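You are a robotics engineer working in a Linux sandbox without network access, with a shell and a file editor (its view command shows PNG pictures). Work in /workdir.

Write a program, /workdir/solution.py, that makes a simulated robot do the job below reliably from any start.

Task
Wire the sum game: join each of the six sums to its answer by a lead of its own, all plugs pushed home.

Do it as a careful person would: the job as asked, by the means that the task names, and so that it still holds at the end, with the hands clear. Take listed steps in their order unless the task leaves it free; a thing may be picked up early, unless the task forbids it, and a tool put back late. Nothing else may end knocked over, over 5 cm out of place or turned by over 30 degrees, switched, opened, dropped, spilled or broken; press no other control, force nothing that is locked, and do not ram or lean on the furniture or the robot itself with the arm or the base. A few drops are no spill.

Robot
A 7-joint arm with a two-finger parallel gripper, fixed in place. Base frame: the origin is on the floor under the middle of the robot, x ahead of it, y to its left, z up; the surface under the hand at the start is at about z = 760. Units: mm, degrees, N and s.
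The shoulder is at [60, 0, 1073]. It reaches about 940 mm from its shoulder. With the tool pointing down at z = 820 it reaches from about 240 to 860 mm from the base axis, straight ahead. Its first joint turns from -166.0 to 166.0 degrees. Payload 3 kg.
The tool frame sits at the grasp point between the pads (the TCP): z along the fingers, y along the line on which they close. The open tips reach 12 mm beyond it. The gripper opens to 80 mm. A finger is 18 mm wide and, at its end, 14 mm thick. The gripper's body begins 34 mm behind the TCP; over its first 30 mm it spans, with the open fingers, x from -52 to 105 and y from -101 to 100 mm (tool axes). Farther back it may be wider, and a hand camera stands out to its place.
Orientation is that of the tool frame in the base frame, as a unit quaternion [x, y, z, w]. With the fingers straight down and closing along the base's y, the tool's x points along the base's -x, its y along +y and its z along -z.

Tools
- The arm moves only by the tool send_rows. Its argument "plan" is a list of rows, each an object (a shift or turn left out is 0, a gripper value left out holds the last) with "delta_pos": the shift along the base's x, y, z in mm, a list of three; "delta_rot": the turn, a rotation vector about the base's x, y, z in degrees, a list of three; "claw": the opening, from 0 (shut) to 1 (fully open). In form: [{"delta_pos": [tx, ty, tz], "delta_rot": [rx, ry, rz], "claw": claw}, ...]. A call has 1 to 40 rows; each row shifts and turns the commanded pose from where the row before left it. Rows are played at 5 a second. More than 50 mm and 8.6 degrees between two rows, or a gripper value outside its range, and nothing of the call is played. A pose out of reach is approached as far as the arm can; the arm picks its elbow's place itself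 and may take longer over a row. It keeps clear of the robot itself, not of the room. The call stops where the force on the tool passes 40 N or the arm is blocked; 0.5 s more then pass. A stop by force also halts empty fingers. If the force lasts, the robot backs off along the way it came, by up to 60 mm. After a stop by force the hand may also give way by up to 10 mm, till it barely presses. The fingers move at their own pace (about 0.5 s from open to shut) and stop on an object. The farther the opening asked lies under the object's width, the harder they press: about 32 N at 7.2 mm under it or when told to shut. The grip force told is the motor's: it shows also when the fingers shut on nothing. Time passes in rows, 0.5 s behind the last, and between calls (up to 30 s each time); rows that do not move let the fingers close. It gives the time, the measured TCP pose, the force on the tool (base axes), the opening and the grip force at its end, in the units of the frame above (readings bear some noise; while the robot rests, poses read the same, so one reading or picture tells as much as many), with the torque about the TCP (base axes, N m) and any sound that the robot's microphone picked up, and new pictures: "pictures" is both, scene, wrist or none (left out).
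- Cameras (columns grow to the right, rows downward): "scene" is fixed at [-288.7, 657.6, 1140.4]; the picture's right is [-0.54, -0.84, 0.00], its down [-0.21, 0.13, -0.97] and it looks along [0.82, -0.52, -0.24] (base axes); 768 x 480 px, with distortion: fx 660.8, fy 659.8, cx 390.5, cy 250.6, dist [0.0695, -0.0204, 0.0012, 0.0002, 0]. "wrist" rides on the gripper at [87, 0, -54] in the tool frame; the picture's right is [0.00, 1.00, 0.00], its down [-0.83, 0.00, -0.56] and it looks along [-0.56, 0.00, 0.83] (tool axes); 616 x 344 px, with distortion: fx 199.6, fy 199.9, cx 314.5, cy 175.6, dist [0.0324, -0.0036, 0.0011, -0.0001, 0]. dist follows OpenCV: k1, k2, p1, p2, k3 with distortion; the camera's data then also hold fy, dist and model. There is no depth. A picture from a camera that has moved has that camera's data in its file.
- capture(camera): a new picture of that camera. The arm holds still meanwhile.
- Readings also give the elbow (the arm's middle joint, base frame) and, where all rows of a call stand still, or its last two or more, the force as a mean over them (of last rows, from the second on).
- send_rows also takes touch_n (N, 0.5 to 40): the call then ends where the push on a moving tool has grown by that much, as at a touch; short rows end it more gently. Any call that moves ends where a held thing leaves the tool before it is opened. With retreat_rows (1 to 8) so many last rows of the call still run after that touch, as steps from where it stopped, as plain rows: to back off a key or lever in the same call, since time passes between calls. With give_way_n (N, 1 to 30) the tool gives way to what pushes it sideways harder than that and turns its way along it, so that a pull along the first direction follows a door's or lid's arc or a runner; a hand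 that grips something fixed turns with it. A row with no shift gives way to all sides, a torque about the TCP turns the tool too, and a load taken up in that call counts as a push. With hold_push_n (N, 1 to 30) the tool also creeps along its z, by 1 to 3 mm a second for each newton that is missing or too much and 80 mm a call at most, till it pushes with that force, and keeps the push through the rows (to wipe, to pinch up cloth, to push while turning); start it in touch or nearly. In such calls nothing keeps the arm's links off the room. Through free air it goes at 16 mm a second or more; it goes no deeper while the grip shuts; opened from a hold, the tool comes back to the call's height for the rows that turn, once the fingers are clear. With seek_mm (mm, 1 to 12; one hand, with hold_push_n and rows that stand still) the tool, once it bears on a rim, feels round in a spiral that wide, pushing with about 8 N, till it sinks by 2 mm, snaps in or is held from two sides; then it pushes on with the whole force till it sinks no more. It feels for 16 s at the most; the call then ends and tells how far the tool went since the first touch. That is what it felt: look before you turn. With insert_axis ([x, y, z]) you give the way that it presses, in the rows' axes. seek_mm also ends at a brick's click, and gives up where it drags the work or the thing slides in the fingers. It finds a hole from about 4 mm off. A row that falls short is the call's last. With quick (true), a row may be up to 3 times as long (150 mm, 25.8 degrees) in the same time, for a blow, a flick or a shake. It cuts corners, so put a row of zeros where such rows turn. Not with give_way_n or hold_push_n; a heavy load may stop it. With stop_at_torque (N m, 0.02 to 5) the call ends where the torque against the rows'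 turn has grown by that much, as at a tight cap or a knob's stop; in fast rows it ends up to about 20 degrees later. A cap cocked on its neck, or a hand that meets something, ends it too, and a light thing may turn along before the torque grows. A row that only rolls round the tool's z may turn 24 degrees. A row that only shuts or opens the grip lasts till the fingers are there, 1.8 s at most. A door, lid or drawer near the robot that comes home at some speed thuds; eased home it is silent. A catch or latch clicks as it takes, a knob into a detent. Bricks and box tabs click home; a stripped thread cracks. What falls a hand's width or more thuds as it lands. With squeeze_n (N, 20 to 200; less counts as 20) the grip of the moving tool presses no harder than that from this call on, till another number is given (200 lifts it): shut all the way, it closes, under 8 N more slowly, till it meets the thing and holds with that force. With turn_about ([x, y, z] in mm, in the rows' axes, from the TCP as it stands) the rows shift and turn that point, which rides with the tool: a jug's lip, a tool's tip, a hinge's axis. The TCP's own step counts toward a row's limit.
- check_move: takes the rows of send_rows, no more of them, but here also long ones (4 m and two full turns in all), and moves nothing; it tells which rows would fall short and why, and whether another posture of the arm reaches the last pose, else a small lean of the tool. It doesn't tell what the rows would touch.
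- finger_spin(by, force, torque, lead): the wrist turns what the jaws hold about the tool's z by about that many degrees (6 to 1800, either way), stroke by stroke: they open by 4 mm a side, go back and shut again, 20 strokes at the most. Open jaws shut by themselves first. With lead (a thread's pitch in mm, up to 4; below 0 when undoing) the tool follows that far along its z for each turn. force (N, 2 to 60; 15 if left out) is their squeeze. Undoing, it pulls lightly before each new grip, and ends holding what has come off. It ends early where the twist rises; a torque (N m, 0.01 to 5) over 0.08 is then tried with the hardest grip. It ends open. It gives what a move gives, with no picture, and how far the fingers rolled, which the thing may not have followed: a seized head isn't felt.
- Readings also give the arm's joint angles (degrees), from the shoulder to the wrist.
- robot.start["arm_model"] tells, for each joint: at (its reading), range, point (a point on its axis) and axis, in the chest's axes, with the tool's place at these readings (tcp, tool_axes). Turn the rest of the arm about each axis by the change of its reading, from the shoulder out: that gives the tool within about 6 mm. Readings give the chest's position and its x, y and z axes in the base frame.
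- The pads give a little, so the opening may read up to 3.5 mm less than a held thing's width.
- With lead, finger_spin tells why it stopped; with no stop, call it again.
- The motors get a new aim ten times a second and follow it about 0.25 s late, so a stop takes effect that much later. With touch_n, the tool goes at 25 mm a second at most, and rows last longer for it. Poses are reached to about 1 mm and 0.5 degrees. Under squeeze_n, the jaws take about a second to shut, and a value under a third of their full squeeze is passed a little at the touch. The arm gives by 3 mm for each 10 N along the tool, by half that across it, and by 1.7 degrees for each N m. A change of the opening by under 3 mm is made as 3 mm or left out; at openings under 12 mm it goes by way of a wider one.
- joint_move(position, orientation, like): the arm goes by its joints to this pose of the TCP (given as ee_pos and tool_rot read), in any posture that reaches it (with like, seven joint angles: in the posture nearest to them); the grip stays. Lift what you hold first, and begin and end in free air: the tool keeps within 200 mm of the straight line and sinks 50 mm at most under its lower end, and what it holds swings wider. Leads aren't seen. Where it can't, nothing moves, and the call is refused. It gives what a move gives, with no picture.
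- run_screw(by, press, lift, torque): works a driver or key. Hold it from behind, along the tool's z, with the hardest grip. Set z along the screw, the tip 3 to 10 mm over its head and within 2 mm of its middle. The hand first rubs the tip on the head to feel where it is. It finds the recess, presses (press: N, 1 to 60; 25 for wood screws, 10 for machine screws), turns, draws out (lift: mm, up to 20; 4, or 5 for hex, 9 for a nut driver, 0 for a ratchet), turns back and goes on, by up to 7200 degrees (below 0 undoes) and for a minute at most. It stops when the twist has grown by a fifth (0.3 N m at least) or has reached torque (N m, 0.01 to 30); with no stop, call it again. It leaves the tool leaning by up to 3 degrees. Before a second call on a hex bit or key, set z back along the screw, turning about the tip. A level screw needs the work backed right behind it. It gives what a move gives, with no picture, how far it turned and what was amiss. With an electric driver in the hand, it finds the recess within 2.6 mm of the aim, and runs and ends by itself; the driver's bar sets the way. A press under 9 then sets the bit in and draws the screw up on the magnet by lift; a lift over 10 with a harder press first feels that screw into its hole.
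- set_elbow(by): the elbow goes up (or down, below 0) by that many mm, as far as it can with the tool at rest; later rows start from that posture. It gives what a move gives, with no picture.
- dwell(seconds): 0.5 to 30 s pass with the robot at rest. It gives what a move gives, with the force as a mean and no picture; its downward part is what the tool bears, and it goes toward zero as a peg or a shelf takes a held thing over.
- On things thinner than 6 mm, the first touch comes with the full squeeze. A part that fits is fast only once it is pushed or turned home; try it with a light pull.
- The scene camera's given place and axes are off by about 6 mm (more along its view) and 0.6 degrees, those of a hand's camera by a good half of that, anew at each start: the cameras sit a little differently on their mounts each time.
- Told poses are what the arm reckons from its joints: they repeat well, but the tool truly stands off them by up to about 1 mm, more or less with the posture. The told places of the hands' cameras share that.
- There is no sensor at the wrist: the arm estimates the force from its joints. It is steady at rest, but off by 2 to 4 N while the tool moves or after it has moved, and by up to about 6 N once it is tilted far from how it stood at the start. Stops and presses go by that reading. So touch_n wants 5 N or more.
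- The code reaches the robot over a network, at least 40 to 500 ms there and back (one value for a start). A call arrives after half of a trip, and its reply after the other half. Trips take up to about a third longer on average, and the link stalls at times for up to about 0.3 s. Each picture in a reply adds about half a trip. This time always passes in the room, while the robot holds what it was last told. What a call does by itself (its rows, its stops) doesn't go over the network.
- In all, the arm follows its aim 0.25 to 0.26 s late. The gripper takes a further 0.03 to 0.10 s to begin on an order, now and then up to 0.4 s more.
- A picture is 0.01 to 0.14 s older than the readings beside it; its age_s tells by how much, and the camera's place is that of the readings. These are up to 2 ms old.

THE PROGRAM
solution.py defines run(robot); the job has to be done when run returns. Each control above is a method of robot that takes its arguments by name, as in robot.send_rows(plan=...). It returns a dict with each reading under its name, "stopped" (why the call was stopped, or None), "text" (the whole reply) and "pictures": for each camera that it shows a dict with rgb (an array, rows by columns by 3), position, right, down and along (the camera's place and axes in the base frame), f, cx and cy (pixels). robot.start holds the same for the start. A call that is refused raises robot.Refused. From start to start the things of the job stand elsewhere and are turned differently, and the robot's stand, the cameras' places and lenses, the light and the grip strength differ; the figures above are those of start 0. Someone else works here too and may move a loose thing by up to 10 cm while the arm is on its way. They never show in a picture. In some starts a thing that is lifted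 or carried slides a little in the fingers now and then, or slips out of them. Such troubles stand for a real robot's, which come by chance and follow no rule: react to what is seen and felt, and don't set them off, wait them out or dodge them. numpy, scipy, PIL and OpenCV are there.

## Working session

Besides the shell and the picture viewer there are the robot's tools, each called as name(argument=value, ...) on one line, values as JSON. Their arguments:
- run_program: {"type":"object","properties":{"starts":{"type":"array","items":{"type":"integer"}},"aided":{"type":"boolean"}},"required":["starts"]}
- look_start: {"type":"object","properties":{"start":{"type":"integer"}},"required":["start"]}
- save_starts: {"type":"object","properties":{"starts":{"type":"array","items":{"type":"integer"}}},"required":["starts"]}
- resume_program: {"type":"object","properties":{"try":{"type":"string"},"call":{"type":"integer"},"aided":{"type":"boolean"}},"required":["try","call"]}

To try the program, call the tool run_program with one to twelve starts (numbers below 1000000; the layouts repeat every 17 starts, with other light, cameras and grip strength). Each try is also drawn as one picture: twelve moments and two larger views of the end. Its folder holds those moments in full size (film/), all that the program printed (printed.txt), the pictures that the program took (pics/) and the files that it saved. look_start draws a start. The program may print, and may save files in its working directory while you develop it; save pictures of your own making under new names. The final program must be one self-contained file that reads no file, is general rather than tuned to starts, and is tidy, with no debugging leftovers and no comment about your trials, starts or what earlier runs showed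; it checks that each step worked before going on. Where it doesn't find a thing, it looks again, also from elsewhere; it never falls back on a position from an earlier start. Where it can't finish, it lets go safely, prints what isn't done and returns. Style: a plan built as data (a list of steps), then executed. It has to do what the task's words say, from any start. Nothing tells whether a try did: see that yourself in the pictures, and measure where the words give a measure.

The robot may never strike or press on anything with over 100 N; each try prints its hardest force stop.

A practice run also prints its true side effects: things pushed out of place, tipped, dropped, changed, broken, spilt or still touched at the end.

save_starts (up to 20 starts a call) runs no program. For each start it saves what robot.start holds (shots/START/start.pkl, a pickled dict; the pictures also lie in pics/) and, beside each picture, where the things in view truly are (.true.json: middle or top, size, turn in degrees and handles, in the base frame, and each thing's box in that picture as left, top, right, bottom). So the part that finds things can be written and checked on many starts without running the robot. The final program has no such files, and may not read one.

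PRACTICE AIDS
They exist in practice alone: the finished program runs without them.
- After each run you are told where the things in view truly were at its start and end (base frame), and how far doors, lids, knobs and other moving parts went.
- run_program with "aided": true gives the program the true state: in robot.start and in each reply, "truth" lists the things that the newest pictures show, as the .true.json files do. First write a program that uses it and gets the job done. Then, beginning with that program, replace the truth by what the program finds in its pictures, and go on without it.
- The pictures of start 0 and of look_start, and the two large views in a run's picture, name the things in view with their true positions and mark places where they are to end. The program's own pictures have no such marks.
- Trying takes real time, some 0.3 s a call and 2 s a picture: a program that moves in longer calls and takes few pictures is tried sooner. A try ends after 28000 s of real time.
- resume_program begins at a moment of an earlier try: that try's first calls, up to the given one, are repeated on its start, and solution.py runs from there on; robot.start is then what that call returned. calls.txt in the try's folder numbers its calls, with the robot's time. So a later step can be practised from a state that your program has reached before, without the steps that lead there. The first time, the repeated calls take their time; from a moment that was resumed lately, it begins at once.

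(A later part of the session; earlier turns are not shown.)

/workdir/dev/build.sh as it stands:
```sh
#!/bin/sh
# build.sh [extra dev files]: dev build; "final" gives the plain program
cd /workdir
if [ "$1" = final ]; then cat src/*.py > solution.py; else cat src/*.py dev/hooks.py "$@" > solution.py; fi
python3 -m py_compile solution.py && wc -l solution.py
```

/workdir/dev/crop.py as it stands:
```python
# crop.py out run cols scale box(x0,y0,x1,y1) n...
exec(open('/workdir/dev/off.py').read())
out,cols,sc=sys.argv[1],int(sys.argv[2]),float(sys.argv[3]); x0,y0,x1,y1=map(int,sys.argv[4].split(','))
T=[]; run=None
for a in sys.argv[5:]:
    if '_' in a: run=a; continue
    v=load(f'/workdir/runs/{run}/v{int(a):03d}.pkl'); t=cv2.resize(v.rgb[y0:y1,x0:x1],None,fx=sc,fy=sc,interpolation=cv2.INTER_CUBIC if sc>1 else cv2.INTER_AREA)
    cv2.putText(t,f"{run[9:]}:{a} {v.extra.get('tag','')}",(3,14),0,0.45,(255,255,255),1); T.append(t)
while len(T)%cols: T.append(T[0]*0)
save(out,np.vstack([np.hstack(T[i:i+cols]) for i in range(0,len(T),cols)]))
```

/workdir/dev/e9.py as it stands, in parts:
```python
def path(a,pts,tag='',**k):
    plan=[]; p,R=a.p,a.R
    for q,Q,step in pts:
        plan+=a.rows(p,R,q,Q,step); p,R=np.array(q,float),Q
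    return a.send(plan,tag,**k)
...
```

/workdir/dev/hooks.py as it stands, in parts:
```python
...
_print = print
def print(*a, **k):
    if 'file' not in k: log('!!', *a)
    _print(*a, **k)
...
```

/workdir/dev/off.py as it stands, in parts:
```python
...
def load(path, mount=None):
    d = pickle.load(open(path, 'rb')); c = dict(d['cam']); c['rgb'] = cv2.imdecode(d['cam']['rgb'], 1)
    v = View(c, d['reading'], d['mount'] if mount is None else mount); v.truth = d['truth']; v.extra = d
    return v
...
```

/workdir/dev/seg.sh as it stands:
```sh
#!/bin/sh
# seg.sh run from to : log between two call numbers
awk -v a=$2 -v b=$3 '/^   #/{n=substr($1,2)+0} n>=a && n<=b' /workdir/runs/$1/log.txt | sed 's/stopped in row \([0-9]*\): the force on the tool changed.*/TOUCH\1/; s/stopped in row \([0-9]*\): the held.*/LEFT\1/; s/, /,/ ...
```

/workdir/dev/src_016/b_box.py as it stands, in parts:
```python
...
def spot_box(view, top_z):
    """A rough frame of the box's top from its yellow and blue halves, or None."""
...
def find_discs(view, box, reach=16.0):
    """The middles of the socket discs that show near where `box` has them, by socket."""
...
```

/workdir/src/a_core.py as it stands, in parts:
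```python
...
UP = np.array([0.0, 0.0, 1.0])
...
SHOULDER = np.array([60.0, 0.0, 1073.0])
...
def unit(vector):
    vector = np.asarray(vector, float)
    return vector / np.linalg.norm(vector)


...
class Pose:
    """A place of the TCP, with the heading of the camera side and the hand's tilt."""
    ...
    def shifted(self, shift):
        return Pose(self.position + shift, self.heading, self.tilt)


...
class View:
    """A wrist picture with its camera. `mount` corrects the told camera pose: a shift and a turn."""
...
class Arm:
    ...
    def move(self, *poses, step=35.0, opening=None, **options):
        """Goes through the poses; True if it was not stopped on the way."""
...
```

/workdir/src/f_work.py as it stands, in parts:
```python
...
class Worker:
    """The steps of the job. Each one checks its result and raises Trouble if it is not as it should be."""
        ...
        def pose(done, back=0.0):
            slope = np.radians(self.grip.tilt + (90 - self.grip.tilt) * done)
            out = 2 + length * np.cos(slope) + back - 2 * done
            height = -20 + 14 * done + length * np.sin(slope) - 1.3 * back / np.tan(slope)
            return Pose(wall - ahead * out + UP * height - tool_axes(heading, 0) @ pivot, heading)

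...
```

```bash
cd /workdir && dev/seg.sh 017_start25 153 225 100 | sed 's/ n[0-9]* / /' | grep -v "see_th" | head -95; echo; dev/seg.sh 017_start27 113 127 140; grep -n "fell short" -B3 runs/017_start27/log.txt | sed -n 16,30p | cut -c1-200
```

```text
 #153 dz-1.0 p[364.7,622.0,851.1] F[-1.1,-1.7,4.6] w10.5 
 #155 pic v030 orange plug [-2.5 -0.3 22.1] tilt 0
 #156 dz4.3 p[364.2,622.0,853.0] F[-1.4,-0.7,0.4] w10.5 
 > gauged Held([-3.4 -0.3 32.2] a0.2 s0.00) [[-2.2,-0.5,30.6],[-3.8,-0.4,32.7]]
 #157 dz0.1 p[360.0,610.0,853.1] F[-0.6,-1.0,-0.7] w10.5 
 #158 dz-4.5 p[360.1,609.4,848.9] F[-1.2,-3.3,0.1] w10.5 
 > PROBES 0 [] hit [-0.1 0.3]
 #159 dz-0.7 p[360.1,609.5,848.1] F[-0.3,-2.5,0.5] w10.5 
 #160 dz-3.5 p[360.1,609.4,845.7] F[-0.1,-2.1,1.2] w10.5 
 #161 dz-3.5 p[360.2,609.3,843.3] F[0.3,-0.9,2.9] w10.5 
 #162 dz-3.5 p[360.2,609.4,841.6] F[0.3,-1.3,5.7] w10.5 
 #163 dz-2.8 p[360.2,609.4,839.1] F[-0.5,-2.5,7.2] w10.5 
 #164 dz-2.2 p[360.3,609.5,837.3] F[-0.7,-2.6,8.1] w10.5 
 #165 dz-1.8 p[360.3,609.6,837.2] F[-1.2,-3.7,11.2] w10.5 
 #166 dz6.7 p[360.3,609.7,837.2] F[0.5,-1.3,-0.6] w10.5 
 > PUSH 12.0 -4.7
 > seat True
 #167 dz0.0 p[360.3,609.7,837.2] F[0.3,-1.4,-0.9] w14.6 
== press [Lead1[ 0.7 -0.7],1] #167
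 #168 dz13.7 p[360.3,609.6,850.3] F[-0.6,-1.1,-1.1] w14.6 
 #169 dz0.0 p[360.3,609.6,850.3] F[-0.5,-1.0,-1.1] w8.1 sq20 
 #170 dz-3.5 p[360.3,609.8,847.2] F[0.2,-0.8,0.1] w5.6 
 #171 dz-3.5 p[360.3,609.7,847.2] F[-0.9,-1.2,6.6] w5.6 
 #172 dz-3.5 p[360.2,609.6,847.1] F[-0.6,-2.7,12.1] w5.3 
 #173 dz-3.5 p[360.1,609.6,847.1] F[-1.1,-3.3,18.7] w5.3 
 #174 dz-3.5 p[360.1,609.5,847.1] F[-0.3,-2.9,25.4] w5.3 
 #175 dz-2.3 p[360.1,609.5,847.1] F[-0.9,-4.0,28.7] w5.3 
 #176 dz-0.9 p[360.1,609.5,847.1] F[-0.7,-2.2,29.6] w5.3 
 #177 dz17.2 p[360.3,609.8,847.1] F[-0.1,-1.2,0.9] w5.6 
 > PUSH 32.0 5.2
 #178 dz0.0 p[360.3,609.8,847.1] F[-0.1,-1.2,0.3] w15.5 
 #179 dz3.8 p[360.3,609.5,851.0] F[-0.8,-1.2,-0.5] w15.5 
 #180 dz0.0 p[360.3,609.5,851.1] F[-0.8,-1.3,-0.3] w5.6 sq20 
 #181 dz-3.5 p[359.8,609.4,849.2] F[-0.6,-0.1,3.0] w6.2 
 #182 dz-3.5 p[359.8,609.5,847.4] F[-1.6,0.3,6.7] w5.3 
 #183 dz-3.5 p[359.8,609.6,847.4] F[-1.5,-2.0,12.0] w5.3 
 #184 dz-3.5 p[359.7,609.5,847.4] F[-0.2,-1.7,17.9] w5.3 
 #185 dz-3.5 p[359.7,609.4,847.4] F[-0.8,-1.1,22.8] w5.3 
 #186 dz-3.5 p[359.6,609.4,847.3] F[0.0,-1.2,28.9] w5.3 
 #187 dz-1.2 p[359.6,609.3,847.3] F[0.1,0.6,29.9] w5.3 
 #188 dz18.5 p[359.9,609.7,847.4] F[-1.5,-0.5,2.2] w5.3 
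 > PUSH 32.0 5.4
 #189 dz0.0 p[359.8,609.8,846.2] F[-0.4,-0.2,-0.3] w15.5 
 #190 dz3.6 p[359.8,610.0,849.9] F[-1.0,-0.3,0.4] w15.5 
 #191 dz0.0 p[359.7,610.0,849.8] F[-0.9,-0.3,0.5] w11.2 sq20 
 #192 dz-3.5 p[360.0,610.1,847.8] F[-2.1,-1.8,3.9] w5.3 
 #193 dz-3.5 p[360.1,610.2,847.9] F[-3.4,-4.2,10.0] w5.3 
 #194 dz-3.5 p[360.1,610.1,847.8] F[-2.9,-4.1,16.3] w5.3 
 #195 dz-3.5 p[360.0,610.1,847.8] F[-3.0,-3.6,20.9] w5.3 
 #196 dz-3.5 p[360.1,610.2,847.8] F[-4.6,-6.4,28.2] w5.3 
 #197 dz-1.8 p[360.0,610.1,847.8] F[-2.6,-4.4,29.2] w5.3 
 #198 dz-1.4 p[360.0,610.2,847.8] F[-3.5,-5.9,33.0] w5.3 
 #199 dz18.1 p[360.1,610.4,847.8] F[-1.8,-1.7,3.1] w5.3 
 > PUSH 32.0 5.9
 #200 dz0.0 p[360.0,610.1,847.3] F[-0.6,-0.5,0.4] w15.2 
== tug [Lead1[ 0.7 -0.7],1,Pose(position=array([360. ,609.7,841.8]),heading=np.float64(159.927491323
 #201 dz-6.0 p[360.0,609.9,841.6] F[-0.8,-0.5,0.8] w15.2 to10 
 #202 dz0.0 p[359.9,609.9,843.1] F[-1.6,-3.0,4.2] w6.5 sq200 
 #203 dz2.5 p[359.9,609.8,843.1] F[-0.8,-1.3,1.2] w6.5 
!! the second plug for 9-5=4: the plug does not go home
== recover [Lead1[ 0.7 -0.7],1] #203
 #204 dz30.0 p[360.2,609.8,874.3] F[-0.6,-1.2,-9.6] w6.5 
== put_down [Lead1[ 0.7 -0.7],1] #204
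 > free_spot Plug([-115.6 -297.5] z-29.5 h-115 s0.00)
 #205 dz-59.9 p[518.6,277.3,843.7] F[-4.2,-0.3,-5.5] w5.9 stopped in row 29: the force on the to
!! putting the plug down: the arm was stopped: stopped in row 29: the force on the tool passed its l
 #206 dz30.0 p[518.8,275.5,872.8] F[-3.9,-1.4,-9.8] w5.6 
== put_down [Lead1[ 0.7 -0.7],1] #206
 > free_spot Plug([-115.6 -297.5] z-29.5 h-115 s0.00)
 #207 dz-58.9 p[520.3,276.8,840.2] F[-3.0,0.4,-2.6] w5.9 stopped in row 6: the force on the tool 
!! putting the plug down: the arm was stopped: stopped in row 6: the force on the tool passed its li
 #208 dz0.0 p[519.2,276.8,839.5] F[-1.3,0.1,-0.8] w14.9 
 #209 dz105.4 p[519.4,275.3,943.5] F[-2.7,-0.1,-1.5] w14.9 
== pick [Lead1[ 0.7 -0.7]] #209
 #210 dz33.6 p[557.0,404.2,977.1] F[-0.8,-1.5,-0.1] w80.0 
 #212 pic v031
 > loose_plugs [Plug([-105.8 -287. ] z-29.5 h40 s0.69)]
 > find [Plug([-105.8 -287. ] z-29.5 h40 s0.69),Grip(tilt=45,turn=0)]
 #213 dz-133.9 p[524.0,235.9,843.5] F[0.4,-2.1,0.4] w24.2 
 #215 pic v032
 > loose_plugs [Plug([-107.4 -286.7] z-29.5 h-107 s0.62)]
 #216 dz71.0 p[515.0,284.0,914.8] F[-2.9,0.0,-1.6] w24.2 
 #217 dz-70.7 p[514.8,284.4,843.7] F[-1.3,-1.0,-0.5] w24.2 
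 #219 pic v033
 > loose_plugs [Plug([-107.7 -288.8] z-29.5 h-106 s0.66)]
 #220 dz-51.7 p[516.3,284.5,819.9] F[-2.4,-0.9,2.1] w24.2 stopped in row 5: the force on the tool
!! the second plug for 9-5=4: the arm was stopped: stopped in row 5: the force on the tool passed it
== recover [Lead1[ 0.7 -0.7],1] #220
 #221 dz0.0 p[516.4,284.5,819.9] F[-3.0,-1.8,3.2] w24.5 
 #222 dz125.0 p[516.2,284.4,945.0] F[-1.9,-0.7,-1.2] w24.2 
== pick [Lead1[ 0.7 -0.7]] #222
 #223 dz4.8 p[574.9,290.3,949.4] F[-1.3,0.2,-0.5] w80.0 
 #225 pic v034
 > loose_plugs []

 #113 n4 dz40.0 p[574.7,89.3,879.5] F[1.3,-1.0,-2.2] w10.6 
 #115 pic v021 orange plug [-2.6 0.2 20.5] tilt 1
 > fit_held Held([-3.5 0.2 30.4] a-0.0 s0.95)
== lay_out [Lead2[ 0.7 -0.7],1] #115
== insert [Lead2[ 0.7 -0.7],1] #115
 #116 n11 dz35.2 p[649.3,326.5,915.9] F[1.2,-1.2,-1.8] w10.6 
 #118 pic v022 orange plug [-2.8 -0.3 19.9] tilt 2
 > fit_held Held([-3.5 0.1 31.8] a-0.0 s0.93)
 > follow_box 0.57
 #119 n4 dz-57.7 p[649.1,326.6,915.9] F[1.1,-1.3,-1.8] w10.6 
 > gauged Held([-3.5 0. 30. ] a0.0 s0.00) [[-2.3,-0.1,30.4],[-3.9,0.2,31.8]]
!! the second plug for 9-5=4: the arm fell short of a pose
== recover [Lead2[ 0.7 -0.7],1] #119
 #120 n3 dz30.0 p[648.7,326.6,946.0] F[0.3,-1.1,-2.4] w10.6 
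== put_down [Lead2[ 0.7 -0.7],1] #120
 > free_spot Plug([-116.5 -326.7] z-29.5 h-155 s0.00)
 #121 n23 dz-131.5 p[522.5,-66.9,814.8] F[1.1,-1.2,-0.9] w10.6 
 #122 n10 dz-30.0 p[522.9,-66.7,788.6] F[1.7,-1.3,-0.1] w10.6 to7 TOUCH10
 #123 n2 dz0.0 p[523.0,-66.6,788.6] F[1.7,-1.3,0.0] w23.5 
 #124 n5 dz50.0 p[522.4,-67.0,838.8] F[0.6,-1.8,-0.1] w23.5 
 #125 n2 dz0.0 p[522.5,-66.8,838.6] F[0.6,-1.8,0.0] w23.5 
 #126 n9 dz106.4 p[522.5,-67.0,945.4] F[1.4,-1.9,-1.3] w23.5 
== pick [Lead2[ 0.7 -0.7]] #126
 #127 n8 dz4.6 p[554.0,-91.8,949.7] F[0.6,0.9,-0.8] w79.7 
243-   #198 t368 n10 dz111.5 p[516.9, -59.7, 944.8] F[2.1, -2.3, -1.9] w23.5 q[-53, 105, -8]   
244-== pick [Lead3[ 1.1 -0. ]] #198
245-   #199 t372 n18 dz8.8 p[556.2, 356.5, 950.7] F[1.9, -1.4, -2.4] w79.9 q[-58, 108, 47]   
246:!! the first plug for 2*6=12: the arm fell short of a pose
--
249-   #201 t374 n1 dz0.0 p[556.3, 356.1, 951.0] F[2.0, -1.3, -2.5] w79.9 q[-58, 108, 47]   
250-== pick [Lead3[ 1.1 -0. ]] #201
251-   #202 t375 n6 dz3.4 p[557.4, 356.1, 951.0] F[1.0, -1.2, -2.1] w79.9 q[-58, 108, 47]   
252:!! the first plug for 2*6=12: the arm fell short of a pose
--
255-   #204 t377 n1 dz0.0 p[557.4, 356.1, 951.0] F[1.0, -1.2, -2.0] w79.9 q[-58, 108, 47]   
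256-== pick [Lead3[ 1.1 -0. ]] #204
257-   #205 t378 n6 dz3.1 p[557.4, 356.0, 951.0] F[0.7, -1.0, -2.5] w79.9 q[-58, 108, 47]   
258:!! the first plug for 2*6=12: the arm fell short of a pose
--
```

```bash
cd /workdir && head -5 runs/017_start27/calls.txt | cut -c1-300; sed -n 117,121p runs/017_start27/calls.txt | cut -c1-400; for r in 27 22; do grep -E "^   #[0-9]+ t" runs/017_start$r/log.txt | awk '{n=substr($1,2)+0} n<130' | grep -E " n([5-9]|[1-9][0-9]) " | sed 's/F\[[^]]*\]//; s/stopped.*//' | cut -c1-90 | awk '{printf "%s\n", $0}' > /tmp/q$r.txt; done; paste /tmp/q27.txt /tmp/q22.txt | sed 's/  */ /g' | cut -c1-170; python - <<'EOF'
import pickle
for s in (0,5):
    d=pickle.load(open(f'/workdir/shots/{s}/start.pkl','rb'))
    print(d['joint angles'], [j['range'] for j in d['arm_model']['joints']] if 'joints' in d['arm_model'] else d['arm_model'])
EOF
```

```text
1 1.1 s dwell
2 1.3 s capture
3 7.0 s send_rows
4 8.1 s dwell
5 8.3 s capture
117 204.4 s dwell
118 204.6 s capture
119 206.1 s send_rows
120 207.4 s send_rows
121 213.8 s send_rows
 #3 t7 n19 dz-67.0 p[557.8, -119.5, 1040.3] w79.9 q[12, 83, -11] 	 #3 t5 n9 dz-83.2 p[531.5, 204.5, 1040.2] w80.0 q[0, 82, 3] 
 #6 t13 n11 dz-0.2 p[422.4, -382.3, 1040.5] w79.9 q[18, 85, -19] 	 #6 t11 n15 dz-152.9 p[617.7, 377.9, 887.2] w80.0 q[-14, 49, -42] 
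 #9 t20 n19 dz-0.2 p[542.4, 175.1, 1040.7] w79.9 q[8, 82, -4] 	 #9 t15 n10 dz-1.0 p[661.0, 356.2, 886.7] w80.0 q[-6, 92, 3] 
 #12 t27 n15 dz-153.2 p[617.5, 380.8, 887.2] w79.9 q[20, 50, -63] 	 #12 t18 n7 dz-12.4 p[677.8, 244.2, 873.8] w80.0 q[6, 92, 18] 
 #15 t32 n10 dz3.4 p[655.4, 355.8, 890.7] w79.9 q[25, 84, -11] 	 #15 t22 n6 dz114.2 p[624.6, 244.4, 988.4] w80.0 q[2, 67, 21] 
 #18 t35 n8 dz-16.6 p[678.1, 247.6, 873.6] w79.9 q[34, 98, 6] 	 #18 t25 n7 dz-107.0 p[668.5, 128.8, 882.0] w80.0 q[17, 76, 30] 
 #21 t39 n6 dz114.3 p[626.0, 247.0, 988.6] w79.9 q[25, 72, 7] 	 #21 t29 n9 dz5.6 p[620.6, 111.6, 886.1] w80.0 q[6, 38, 82] 
 #24 t42 n7 dz-107.1 p[668.8, 131.3, 881.1] w79.9 q[43, 86, 16] 	 #24 t38 n13 dz77.2 p[640.4, -29.6, 964.0] w80.0 q[7, 83, 7] 
 #27 t46 n9 dz6.0 p[622.2, 112.7, 887.3] w79.9 q[44, 49, 57] 	 #27 t43 n18 dz8.1 p[588.1, 516.3, 971.9] w80.0 q[-2, 82, 30] 
 #30 t55 n11 dz76.5 p[640.1, -29.5, 963.7] w79.9 q[27, 89, -7] 	 #30 t50 n16 dz-22.1 p[581.5, 28.5, 950.0] w80.0 q[8, 76, 12] 
 #33 t61 n18 dz8.2 p[589.5, 515.0, 972.2] w79.9 q[29, 86, 18] 	 #33 t58 n21 dz-105.5 p[489.4, 19.2, 844.1] w23.5 q[63, 57, 28] 
 #36 t69 n16 dz-22.3 p[582.4, 30.4, 948.9] w79.9 q[26, 81, -2] 	 #36 t61 n5 dz-51.9 p[488.9, 18.7, 791.7] w23.5 q[68, 55, 22] 
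 #39 t78 n21 dz-105.0 p[489.3, 19.0, 843.3] w24.2 q[18, 33, 59] 	 #38 t64 n7 dz-9.0 p[489.2, 18.7, 784.2] w23.5 q[69, 55, 21] to7 
 #42 t81 n5 dz-51.5 p[488.9, 18.9, 792.1] w24.2 q[14, 28, 57] 	 #40 t67 n5 dz50.0 p[488.9, 19.2, 834.1] w10.4 q[64, 56, 27] 
 #44 t84 n6 dz-8.3 p[488.7, 18.9, 784.0] w24.2 q[14, 27, 57] to7 	 #41 t69 n8 dz80.9 p[575.2, 86.8, 914.9] w10.4 q[34, 41, 70] 
 #46 t87 n5 dz50.0 p[488.8, 18.7, 833.7] w10.6 q[16, 32, 59] 	 #44 t73 n6 dz-56.7 p[575.4, 64.3, 858.7] w10.4 q[8, 31, 92] 
 #47 t90 n8 dz81.1 p[575.6, 87.1, 914.8] w10.6 q[5, 36, 89] 	 #45 t74 n6 dz-45.2 p[574.4, 70.2, 813.1] w10.4 q[10, 25, 90] 
 #50 t93 n6 dz-57.1 p[575.3, 64.1, 857.8] w10.6 q[-26, 34, 116] 	 #46 t81 n28 dz28.2 p[575.8, 97.9, 841.5] w10.4 q[8, 29, 95] sq20 
 #51 t95 n6 dz-45.0 p[574.8, 70.6, 812.5] w10.6 q[-31, 29, 119] 	 #51 t89 n16 dz238.0 p[489.7, -55.4, 1119.4] w9.9 q[-9, 68, 90] 
 #52 t101 n28 dz28.1 p[575.4, 96.7, 840.7] w10.3 q[-27, 32, 119] sq20 	 #53 t95 n21 dz-203.9 p[580.5, 101.1, 915.2] w9.9 q[4, 39, 98] 
 #57 t110 n15 dz238.7 p[490.4, -51.8, 1119.5] w9.8 q[19, 71, 67] 	 #84 t128 n6 dz13.9 p[593.8, 126.9, 846.3] w5.5 q[7, 32, 98] 
 #59 t117 n21 dz-204.0 p[582.4, 102.2, 916.0] w9.8 q[-23, 42, 117] 	 #99 t145 n7 dz14.2 p[593.2, 125.9, 842.4] w6.7 q[8, 30, 98] 
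 #92 t154 n7 dz15.0 p[593.1, 127.7, 842.1] w6.5 q[-23, 34, 119] 	 #101 t148 n5 dz48.6 p[593.5, 127.1, 889.0] w14.5 q[5, 36, 100] 
 #94 t156 n5 dz48.8 p[593.9, 127.7, 890.4] w15.4 q[-22, 40, 119] 	 #102 t152 n16 dz53.8 p[563.1, -69.3, 943.0] w79.8 q[7, 75, 1] 
 #95 t160 n16 dz53.1 p[562.8, -65.8, 943.0] w79.9 q[-18, 77, 21] 	 #105 t159 n11 dz-98.9 p[542.4, -37.0, 843.6] w23.2 q[-18, 72, -23] 
 #98 t168 n12 dz-98.9 p[532.3, -25.2, 843.7] w23.0 q[-48, 87, -4] 	 #108 t162 n5 dz-51.6 p[542.9, -36.9, 791.5] w23.2 q[-18, 68, -22] 
 #101 t172 n5 dz-51.6 p[531.9, -26.0, 791.9] w23.0 q[-53, 84, -1] 	 #110 t165 n7 dz-9.1 p[542.6, -36.9, 784.3] w23.2 q[-18, 67, -21] to7 
 #103 t175 n7 dz-9.6 p[532.1, -25.8, 784.0] w23.0 q[-53, 83, -1] to7 	 #112 t168 n5 dz50.0 p[542.2, -37.3, 834.4] w10.7 q[-18, 71, -23] 
 #105 t178 n5 dz50.0 p[531.7, -26.1, 833.7] w10.8 q[-50, 86, -3] 	 #113 t174 n26 dz80.7 p[574.8, 88.6, 915.1] w10.7 q[33, 40, 69] 
 #106 t184 n27 dz81.1 p[574.3, 86.9, 915.4] w10.8 q[4, 35, 90] 	 #116 t177 n6 dz-60.1 p[574.7, 63.0, 854.9] w10.7 q[6, 30, 92] 
 #109 t188 n6 dz-60.8 p[575.1, 63.3, 853.4] w10.8 q[-28, 34, 116] 	 #117 t179 n6 dz-45.0 p[574.7, 67.5, 809.9] w10.7 q[8, 24, 91] 
 #110 t190 n6 dz-44.5 p[574.8, 67.3, 809.7] w10.8 q[-30, 28, 118] 	 #118 t185 n28 dz30.9 p[574.6, 96.4, 841.3] w10.7 q[6, 29, 96] sq20 
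 #111 t196 n28 dz30.4 p[575.5, 95.4, 839.9] w10.8 q[-27, 32, 119] sq20 	 #123 t192 n10 dz33.9 p[648.2, 329.7, 914.9] w10.7 q[0, 50, 94] 
 #116 t203 n11 dz35.2 p[649.3, 326.5, 915.9] w10.6 q[-45, 62, 119] 	
 #121 t214 n23 dz-131.5 p[522.5, -66.9, 814.8] w10.6 q[-55, 94, 10] 	
 #122 t217 n10 dz-30.0 p[522.9, -66.7, 788.6] w10.6 q[-57, 92, 10] to7 	
 #124 t220 n5 dz50.0 p[522.4, -67.0, 838.8] w23.5 q[-53, 96, 9] 	
 #126 t223 n9 dz106.4 p[522.5, -67.0, 945.4] w23.5 q[-45, 103, 5] 	
 #127 t226 n8 dz4.6 p[554.0, -91.8, 949.7] w79.7 q[-33, 85, 31] 	
[24.1, -31.0, 2.7, 141.6, 1.4, 69.5, 25.8] {'at': [24.08, -31.04, 2.69, 141.58, 1.37, 69.48, 25.76], 'range': [[-164.0, 164.0], [-99.0, 99.0], [-164.0, 164.0], [6.0, 174.0], [-164.0, 164.0], [-33.0, 179.0], [-209.0, 119.0]], 'point': [[60.0, 0.0, 0.0], [60.0, 0.0, 0.0], [-88.8, -66.5, 270.7], [-25.9, -34.1, 313.2], [322.8, 137.2, 255.6], [322.8, 137.2, 255.6], [402.0, 175.5, 148.6]], 'axis': [[0.0, 0.0, 1.0], [-0.408, 0.913, 0.0], [-0.4708, -0.2104, 0.8568], [-0.4442, 0.8956, -0.0242], [0.8425, 0.4084, -0.3512], [-0.4368, 0.8996, -0.0017], [0.0002, -0.0018, -1.0]], 'slides': [False, False, False, False, False, False, False], 'tcp': [402.0, 175.3, 48.6], 'tool_axes': [[-1.0, -0.0024, -0.0002], [-0.0024, 1.0, -0.0018], [0.0002, -0.0018, -1.0]]}
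[43.4, -10.7, 0.6, 123.5, 0.1, 67.2, 43.8] {'at': [43.39, -10.66, 0.65, 123.51, 0.13, 67.21, 43.76], 'range': [[-164.0, 164.0], [-99.0, 99.0], [-164.0, 164.0], [6.0, 174.0], [-164.0, 164.0], [-33.0, 179.0], [-209.0, 119.0]], 'point': [[60.0, 0.0, 0.0], [60.0, 0.0, 0.0], [17.5, -40.2, 310.5], [75.8, 16.2, 325.8], [353.4, 284.3, 252.8], [353.4, 284.3, 252.8], [416.6, 345.4, 145.7]], 'axis': [[0.0, 0.0, 1.0], [-0.687, 0.7267, 0.0], [-0.1344, -0.1271, 0.9827], [-0.695, 0.719, -0.0021], [0.6632, 0.6399, -0.3882], [-0.6944, 0.7196, 0.0], [-0.0007, -0.0006, -1.0]], 'slides': [False, False, False, False, False, False, False], 'tcp': [416.5, 345.3, 45.7], 'tool_axes': [[-1.0, -0.0039, 0.0007], [-0.0039, 1.0, -0.0006], [-0.0007, -0.0006, -1.0]]}
```

View /workdir/runs/017_start27/film.png

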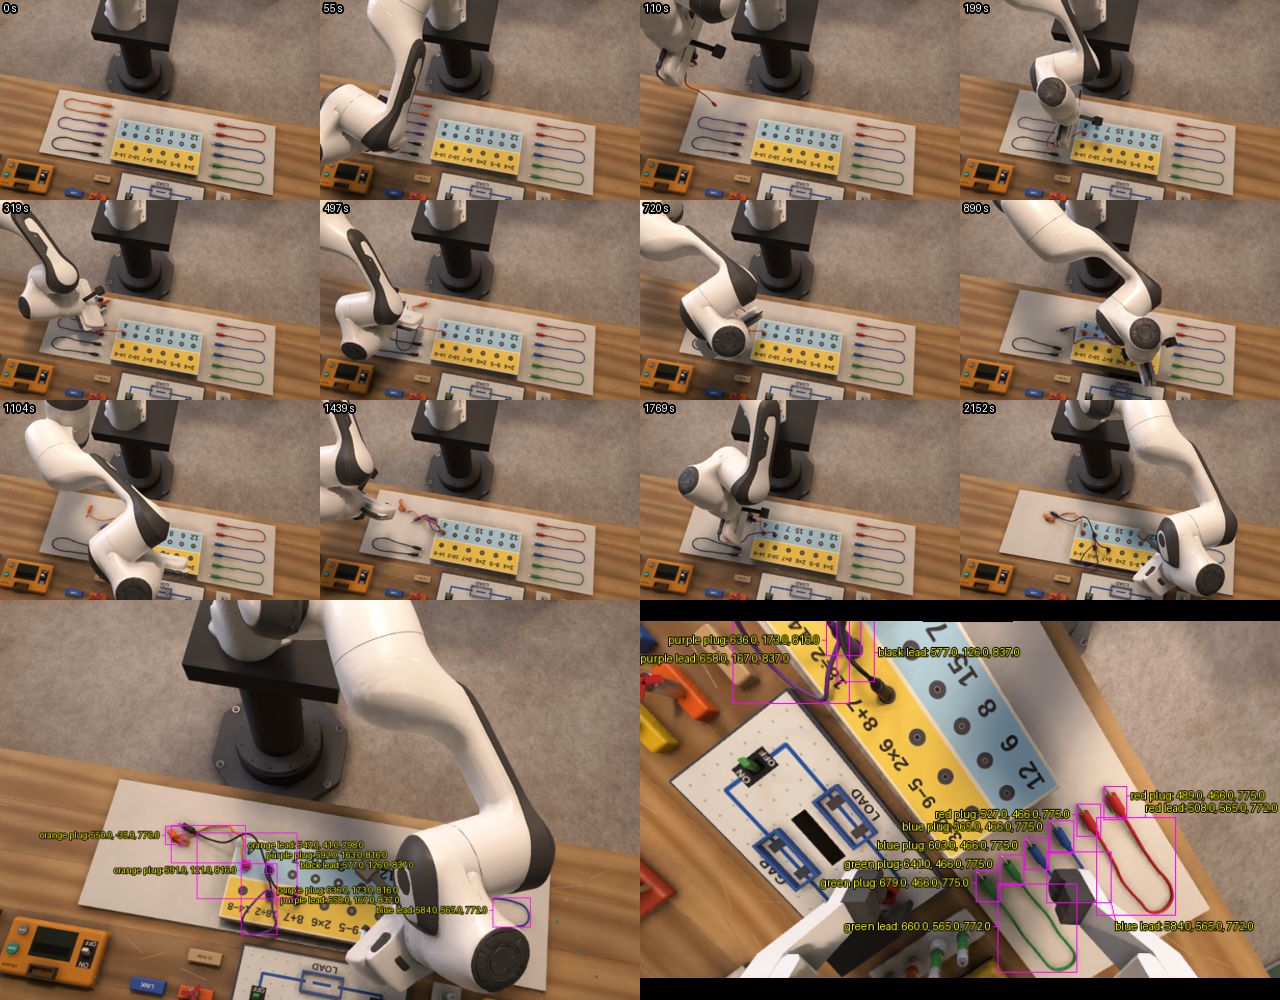

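save_starts(starts=[20,21,22,23,24,25,26,27,28,29,30,31,32,33])

```text
shots/20: start.pkl, pics/000_scene.true.json, pics/000_wrist.true.json
shots/21: start.pkl, pics/000_scene.true.json, pics/000_wrist.true.json
shots/22: start.pkl, pics/000_scene.true.json, pics/000_wrist.true.json
shots/23: start.pkl, pics/000_scene.true.json, pics/000_wrist.true.json
shots/24: start.pkl, pics/000_scene.true.json, pics/000_wrist.true.json
shots/25: start.pkl, pics/000_scene.true.json, pics/000_wrist.true.json
shots/26: start.pkl, pics/000_scene.true.json, pics/000_wrist.true.json
shots/27: start.pkl, pics/000_scene.true.json, pics/000_wrist.true.json
shots/28: start.pkl, pics/000_scene.true.json, pics/000_wrist.true.json
shots/29: start.pkl, pics/000_scene.true.json, pics/000_wrist.true.json
shots/30: start.pkl, pics/000_scene.true.json, pics/000_wrist.true.json
shots/31: start.pkl, pics/000_scene.true.json, pics/000_wrist.true.json
shots/32: start.pkl, pics/000_scene.true.json, pics/000_wrist.true.json
shots/33: start.pkl, pics/000_scene.true.json, pics/000_wrist.true.json
```

```bash
cd /workdir && python - <<'EOF'
import pickle,glob,os
for s in sorted(int(os.path.basename(p)) for p in glob.glob('/workdir/shots/*')):
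    d=pickle.load(open(f'/workdir/shots/{s}/start.pkl','rb'))
    print(s,[round(q) for q in d['joint angles']], d['ee_pos'], d['elbow'])
print(list(d))
EOF
for r in 20 21 22 23 24 25 26 27 28 29 30 31; do echo -n "$r: "; grep -E "^   #[0-9]+ t" runs/017_start$r/log.txt | head -4 | grep -o "p\[[^]]*\]" | tr '\n' ' '; echo; done; dev/seg.sh 017_start25 1 58 100 | grep -v "pic v"
```

```text
0 [24, -31, 3, 142, 1, 70, 26] [401.9, 175.3, 1121.7] [-25.8, -33.9, 1386.0]
1 [2, -41, -6, 154, -4, 66, -1] [388.6, -25.7, 1080.6] [-83.8, -13.0, 1366.0]
2 [37, -6, 0, 130, 0, 56, 37] [459.3, 304.6, 1043.9] [99.0, 30.0, 1396.0]
3 [14, -37, 2, 147, 1, 70, 15] [399.5, 94.3, 1115.7] [-62.0, -27.0, 1375.2]
4 [47, -19, 0, 137, 0, 62, 47] [362.4, 322.4, 1083.9] [44.0, -16.8, 1399.0]
5 [43, -11, 1, 124, 0, 67, 44] [416.4, 345.3, 1118.5] [76.0, 16.2, 1398.9]
6 [29, -13, 1, 138, 0, 55, 29] [460.1, 226.1, 1043.1] [67.2, 5.0, 1398.9]
7 [40, -11, 1, 125, 0, 66, 40] [432.8, 320.6, 1111.7] [73.9, 13.0, 1399.1]
8 [16, -37, 1, 147, 1, 70, 16] [396.9, 104.4, 1114.1] [-60.0, -32.1, 1375.2]
9 [58, -3, 0, 124, 0, 59, 58] [338.3, 446.1, 1057.6] [94.9, 55.9, 1393.1]
10 [50, -5, 0, 124, 0, 61, 51] [387.0, 400.0, 1072.9] [94.0, 41.0, 1395.0]
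11 [48, -17, 0, 140, 0, 57, 48] [358.1, 327.6, 1052.4] [52.1, -9.1, 1399.0]
12 [42, -19, 1, 138, 0, 61, 43] [381.9, 299.2, 1077.2] [41.1, -15.2, 1399.0]
13 [54, -8, 1, 127, 0, 61, 54] [351.0, 408.6, 1076.9] [81.0, 31.0, 1397.0]
14 [60, -4, 2, 119, 0, 65, 62] [309.0, 466.8, 1099.4] [87.1, 51.9, 1393.9]
15 [45, -8, 0, 130, 0, 58, 45] [411.0, 346.2, 1057.0] [84.9, 25.1, 1398.0]
16 [79, -10, 0, 126, 0, 63, 79] [153.8, 485.8, 1092.5] [65.1, 27.0, 1398.1]
20 [75, -22, 1, 138, 0, 64, 76] [161.7, 415.1, 1092.3] [48.2, -38.9, 1397.1]
21 [77, -22, -18, 134, -7, 67, 63] [298.8, 368.6, 1112.4] [75.0, -47.9, 1396.0]
22 [2, -40, 0, 147, 0, 72, 3] [401.0, 17.6, 1123.2] [-77.0, -5.0, 1369.1]
23 [45, -13, 0, 135, 0, 58, 46] [385.2, 332.3, 1058.2] [65.0, 5.9, 1398.9]
24 [58, -28, 35, 134, 16, 70, 84] [-0.8, 426.4, 1123.9] [-26.1, -50.0, 1384.0]
25 [32, -19, 2, 140, 1, 59, 34] [420.2, 242.8, 1065.2] [37.2, -12.0, 1399.0]
26 [53, -8, 1, 134, 0, 54, 53] [350.1, 391.8, 1031.5] [83.0, 32.9, 1396.9]
27 [68, -35, 0, 147, 0, 68, 69] [190.4, 336.3, 1107.0] [17.0, -106.0, 1378.9]
28 [16, -37, 1, 149, 1, 68, 16] [397.4, 102.8, 1099.9] [-57.9, -32.1, 1376.1]
29 [56, -3, 0, 124, 0, 59, 56] [350.5, 436.6, 1059.3] [96.0, 54.1, 1393.0]
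30 [58, -4, 0, 122, 0, 62, 58] [341.1, 444.0, 1080.0] [92.1, 50.1, 1393.9]
31 [51, -19, 1, 133, 0, 66, 52] [335.2, 350.8, 1109.5] [42.8, -20.2, 1399.0]
32 [29, -20, 2, 140, 1, 60, 30] [431.2, 222.6, 1069.4] [34.0, -12.0, 1398.1]
33 [69, -22, 1, 138, 0, 64, 70] [203.7, 401.0, 1095.9] [44.0, -39.9, 1397.0]
['stopped', 'text', 'time_s', 'ee_pos', 'tool_rot', 'contact_force', 'torque', 'grip_width', 'grip_force', 'joint angles', 'elbow', 'chest position', 'chest axes', 'pictures', 'arm_model']
20: p[327.6, 466.0, 1039.7] p[234.9, 569.8, 888.0] p[283.9, 591.1, 881.8] p[372.5, 516.6, 874.2] 
21: p[506.7, 260.2, 1039.5] p[615.7, 284.7, 887.0] p[666.1, 266.8, 881.8] p[676.7, 150.7, 873.7] 
22: p[531.5, 204.5, 1040.2] p[617.7, 377.9, 887.2] p[661.0, 356.2, 886.7] p[677.8, 244.2, 873.8] 
23: p[369.1, 433.5, 1040.0] p[307.9, 560.3, 887.6] p[356.3, 581.8, 881.5] p[446.1, 508.0, 874.2] 
24: p[284.1, 494.2, 1039.8] p[200.7, 599.4, 887.6] p[249.5, 621.1, 881.2] p[338.8, 545.7, 874.1] 
25: p[375.1, 428.8, 1039.5] p[539.6, 182.6, 1040.3] p[374.3, 569.6, 887.1] p[422.8, 583.4, 886.6] 
26: p[462.9, 332.9, 1039.4] p[616.2, 287.2, 887.5] p[666.2, 268.1, 881.3] p[676.0, 152.8, 873.8] 
27: p[557.8, -119.5, 1040.3] p[422.4, -382.3, 1040.5] p[542.4, 175.1, 1040.7] p[617.5, 380.8, 887.2] 
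28: p[412.9, 393.0, 1039.2] p[307.9, 563.1, 887.1] p[358.1, 585.7, 880.8] p[446.4, 510.6, 874.6] 
29: p[284.3, 493.5, 1040.2] p[196.0, 602.0, 888.4] p[244.8, 623.9, 881.8] p[334.2, 549.6, 874.4] 
30: p[333.9, 461.9, 1040.1] p[303.9, 639.1, 886.9] p[349.8, 646.8, 891.2] p[436.5, 580.5, 879.2] 
31: p[286.7, 492.4, 1039.4] p[202.0, 598.0, 887.8] p[251.0, 620.5, 881.4] p[339.4, 545.8, 873.4] 
 #3 n9 dz-25.2 p[375.1,428.8,1039.5] F[0.0,-1.0,-0.2] w80.0 
 #6 n11 dz0.2 p[539.6,182.6,1040.3] F[-1.5,0.9,1.7] w80.0 
 #9 n22 dz-153.0 p[374.3,569.6,887.1] F[-0.4,-0.7,0.9] w80.0 
 #12 n10 dz-0.9 p[422.8,583.4,886.6] F[-0.5,0.2,0.6] w80.0 
 #15 n7 dz-7.1 p[505.1,507.6,878.8] F[-0.5,0.0,-0.2] w80.0 
 #18 n6 dz109.1 p[471.3,476.2,988.5] F[-0.7,0.0,-0.3] w80.0 
 #21 n7 dz-107.1 p[581.2,419.8,881.2] F[-1.5,-1.0,-0.6] w80.0 
 #24 n9 dz6.0 p[558.6,375.3,886.7] F[0.4,-0.2,-1.0] w80.0 
!! looking round: the views of the box do not agree
 #27 n2 dz0.0 p[558.6,375.3,886.8] F[0.4,-0.2,-1.0] w80.0 
 #28 n5 dz58.2 p[558.3,375.4,945.0] F[-0.1,-0.6,-1.1] w80.0 
== survey [] #28
 #31 n16 dz95.0 p[406.9,398.6,1040.1] F[-0.9,-0.6,-0.4] w80.0 
 #34 n17 dz-152.9 p[300.3,647.3,886.8] F[-1.3,-1.6,-0.8] w80.0 
 #37 n10 dz3.6 p[345.2,656.4,891.3] F[-1.6,-1.2,-0.1] w80.0 
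 #40 n6 dz-7.0 p[429.2,585.9,884.3] F[-0.4,-0.6,-0.1] w80.0 
 #43 n5 dz104.0 p[400.0,557.7,987.2] F[-1.4,0.3,0.0] w80.0 
 #46 n7 dz-106.4 p[511.9,506.9,881.2] F[-1.8,-0.4,0.8] w80.0 
 #49 n9 dz6.0 p[491.5,461.8,887.8] F[-0.4,0.4,0.3] w80.0 
 #52 n13 dz76.2 p[615.1,360.6,963.8] F[-0.9,-1.3,0.2] w80.0 
 #55 n18 dz8.1 p[194.5,711.2,971.7] F[-1.2,-1.2,-0.5] w80.0 
 > survey [[3+4=7,0,10],[9-5=4,1,12],[2*6=12,2,6],[8+7=15,3,9],[18/2=9,4,11],[14-8=6,5,7]]
== pick [Lead1[ 0.7 -0.7]] #57
 #58 n16 dz-22.1 p[533.3,361.2,950.0] F[-1.9,-0.3,-0.7] w80.0 
```

```bash
cd /workdir && cat > dev/e13.py <<'EOF'
exec(open('/workdir/dev/off.py').read())
import json
for s in sorted(int(os.path.basename(p)) for p in glob.glob('/workdir/shots/*')):
    d=pickle.load(open(f'/workdir/shots/{s}/start.pkl','rb'))
    v=View(d['pictures']['wrist'],d,np.zeros(6)); b=spot_box(v,805.)
    T=[t for c in('scene','wrist') for t in json.load(open(f'/workdir/shots/{s}/pics/000_{c}.true.json'))] if 0 else None
    print(s, b and (b.origin[:2].round(), b.heading), len(find_discs(v,b)) if b else '', end=' | ')
print()
for n in (0,1,2):
  for r in (25,27):
    v=load(f'/workdir/runs/017_start{r}/v{n:03d}.pkl'); b=spot_box(v,805.); print(r,n,b and (b.origin[:2].round(), b.heading), list(find_discs(v,b)) if b else '')
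EOF
python dev/e13.py; python dev/crop.py a 3 0.85 0,0,616,344 017_start25 0 1 2 017_start27 0 1 3
```

```text
0 (array([564., 210.]), 0.0) 10 | 1 (array([662.,  17.]), 0.0) 5 | 2 (array([416., 379.]), 48.0) 7 | 3 (array([401., 393.]), 48.0) 4 | 4 (array([796., 517.]), 268.0) 0 | 5 (array([610., 248.]), 0.0) 13 | 6 (array([442., 425.]), 44.0) 8 | 7 (array([379., 423.]), 48.0) 6 | 8 (array([478., 471.]), 48.0) 4 | 9 (array([620.,  -7.]), 0.0) 2 | 10 (array([612., 251.]), 0.0) 13 | 11 (array([395., 467.]), 44.0) 13 | 12 (array([308., 490.]), 44.0) 4 | 13 (array([401., 539.]), 44.0) 13 | 14 (array([295., 506.]), 44.0) 13 | 15 (array([405., 541.]), 44.0) 13 | 16 (array([396., 533.]), 44.0) 12 | 20 (array([331., 470.]), 44.0) 13 | 21 (array([604., 315.]), 4.0) 1 | 22 (array([615., 236.]), 0.0) 13 | 23 (array([399., 463.]), 44.0) 13 | 24 (array([285., 501.]), 44.0) 8 | 25 (array([438., 498.]), 44.0) 11 | 26 (array([780., 562.]), 272.0) 0 | 27 (array([ 620., -133.]), 272.0) 0 | 28 (array([443., 422.]), 44.0) 5 | 29 (array([292., 507.]), 44.0) 10 | 30 (array([395., 547.]), 44.0) 13 | 31 (array([293., 501.]), 44.0) 12 | 32 (array([456., 489.]), 44.0) 5 | 33 (array([402., 536.]), 44.0) 13 | 
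25 0 (array([438., 498.]), 44.0) [0, 1, 2, 3, 4, 6, 7, 8, 9, 10, 11]
27 0 (array([ 620., -133.]), 272.0) []
25 1 (array([415., 524.]), 44.0) [1, 2, 6, 7, 8, 9]
27 1 (array([616., 176.]), 0.0) [0, 1, 6, 7, 8, 9, 10]
25 2 (array([460., 474.]), 44.0) [0, 1, 2, 3, 6, 7, 8, 9, 10]
27 2 (array([ 703., -621.]), 140.0) []
```

View /workdir/v/a.png

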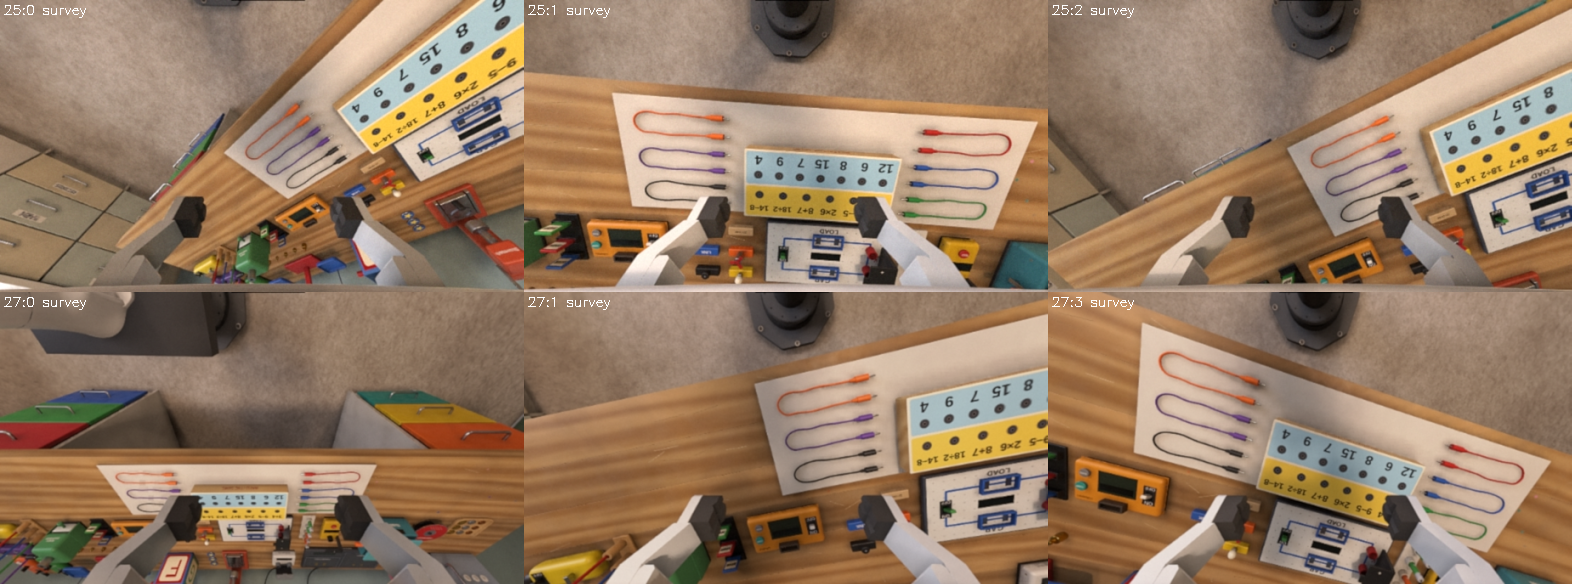

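```bash
cd /workdir && cat > dev/x3.py <<'EOF'
def _run(robot):
    w = Worker(robot); a = w.arm
    def show(t):
        r = a.reading; e = np.array(r['elbow']) - SHOULDER; n = np.cross(UP, unit((a.pose.wrist - SHOULDER) * (1, 1, 0)))
        _print(t, r['time_s'], r['ee_pos'], [round(q) for q in r['joint angles']], r['elbow'], 'off', round(e @ n), 'roll', round(a.pose.roll), (r['stopped'] or '')[:80])
    show('start'); p = a.pose
    a.reading = robot.r.set_elbow(by=200); show('elbow'); _print(a.reading['text'][:400])
    a.move(p.shifted(-UP * 30)); show('down')
    a.move(p.shifted(UP * 30)); show('up')
    a.move(Pose(np.array([554., -92, 950]), 165, 25)); show('right')
    a.move(Pose(np.array([489., 19, 900]), 90, 45)); show('pick')
    a.move(Pose(np.array([556., 500, 950]), 195, 25)); show('left')
    a.move(p); show('back')
    a.reading = robot.r.set_elbow(by=200); show('elbow'); _print(a.reading['text'][:200])
EOF
dev/build.sh dev/x3.py
```

```text
1541 solution.py
```

resume_program(try="017_start27", call=117, aided=true)

```text
start 27: the program ran to its end; ended at 222 s after 8 calls; force stops 0; side effects: qz orange lead b is still touched; picture: runs/019_start27/film.png
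truly, at the start (base frame, mm): red lead middle [508.0, 565.0, 772.0]; red plug middle [489.0, 466.0, 775.0], turned 76.0 degrees; red plug middle [527.0, 466.0, 775.0], turned 172.0 degrees; blue lead middle [584.0, 565.0, 772.0]; blue plug middle [565.0, 466.0, 775.0], turned 155.0 degrees; blue plug middle [603.0, 466.0, 775.0], turned 107.0 degrees; green lead middle [660.0, 565.0, 772.0]; green plug middle [641.0, 466.0, 775.0], turned 12.0 degrees; green plug middle [679.0, 466.0, 775.0], turned 170.0 degrees; orange lead middle [508.0, -65.0, 772.0]; orange plug middle [489.0, 34.0, 775.0], turned 155.0 degrees; orange plug middle [527.0, 34.0, 775.0], turned 11.0 degrees; purple lead middle [584.0, -65.0, 772.0]; purple plug middle [565.0, 34.0, 775.0], turned 156.0 degrees; purple plug middle [603.0, 34.0, 775.0], turned 11.0 degrees; black lead middle [660.0, -65.0, 772.0]
truly, at the end (base frame, mm): red lead middle [508.0, 565.0, 772.0]; red plug middle [489.0, 466.0, 775.0], turned 76.0 degrees; red plug middle [527.0, 466.0, 775.0], turned 172.0 degrees; blue lead middle [584.0, 565.0, 772.0]; blue plug middle [565.0, 466.0, 775.0], turned 155.0 degrees; blue plug middle [603.0, 466.0, 775.0], turned 107.0 degrees; green lead middle [660.0, 565.0, 772.0]; green plug middle [641.0, 466.0, 775.0], turned 12.0 degrees; green plug middle [679.0, 466.0, 775.0], turned 170.0 degrees; orange lead middle [653.0, 163.0, 897.0]; orange plug middle [593.0, 124.0, 816.0], turned -91.0 degrees; orange plug middle [637.0, 225.0, 915.0], turned 160.0 degrees; purple lead middle [584.0, -65.0, 772.0]; purple plug middle [565.0, 35.0, 775.0], turned 143.0 degrees; purple plug middle [603.0, 34.0, 775.0], turned 20.0 degrees; black lead middle [660.0, -65.0, 772.0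]
start 204.4 [648.8, 326.6, 915.9] [164, -48, -123, 95, -45, 62, 119] [334.9, -8.9, 1249.1] off -141 roll 94 
elbow 205.3 [648.8, 326.6, 915.9] [164, -48, -123, 95, -45, 62, 119] [334.9, -8.9, 1249.1] off -141 roll 94 
time_s: 205.3
ee_pos: [648.8, 326.6, 915.9]
tool_rot: [0.536, 0.844, 0.002, -0.002]
contact_force: [1.2, -1.3, -1.8]
torque: [0.25, 0.32, -0.19]
grip_width: 10.6
grip_force: 34.1
joint angles: [163.6, -48.4, -123.0, 95.1, -44.9, 62.1, 118.9]
elbow: [334.9, -8.9, 1249.1]
out of reach, approached as far as the arm can: row 1
chest position: [-0.2, 0.0, 1073.1]
chest axes: [[1.0, 0.0, 0.0], [0.0, 1.0
down 206.2 [648.8, 326.6, 915.9] [164, -48, -123, 95, -45, 62, 119] [334.9, -8.9, 1249.1] off -141 roll 94 
up 207.4 [649.0, 327.1, 976.3] [162, -45, -119, 93, -41, 68, 117] [320.9, -8.9, 1269.9] off -134 roll 94 
right 210.7 [553.4, -91.2, 979.5] [100, -49, -97, 111, -38, 92, 34] [184.8, -225.0, 1273.9] off -197 roll 4 
pick 214.1 [489.0, 19.0, 929.7] [77, -50, -93, 147, -10, 42, 86] [86.1, -257.1, 1273.0] off -239 roll 73 
left 217.3 [542.7, 400.7, 967.6] [164, -73, -96, 82, -45, 96, 72] [375.0, -6.0, 1157.7] off -180 roll 40 
back 220.3 [635.0, 227.0, 935.3] [141, -50, -107, 108, -54, 66, 118] [309.8, -104.2, 1256.1] off -188 roll 86 
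elbow 221.9 [635.3, 227.0, 935.3] [161, -28, -136, 110, -24, 51, 102] [269.1, -9.9, 1324.0] off -86 roll 86 
time_s: 221.9
ee_pos: [635.3, 227.0, 935.3]
tool_rot: [0.534, 0.845, 0.002, -0.001]
contact_force: [0.5, 0.9, -1.5]
torque: [0.07, 0.02, -0.09]
grip_width: 10.6
grip_force: 33.7
joint angles: [161.4,
```

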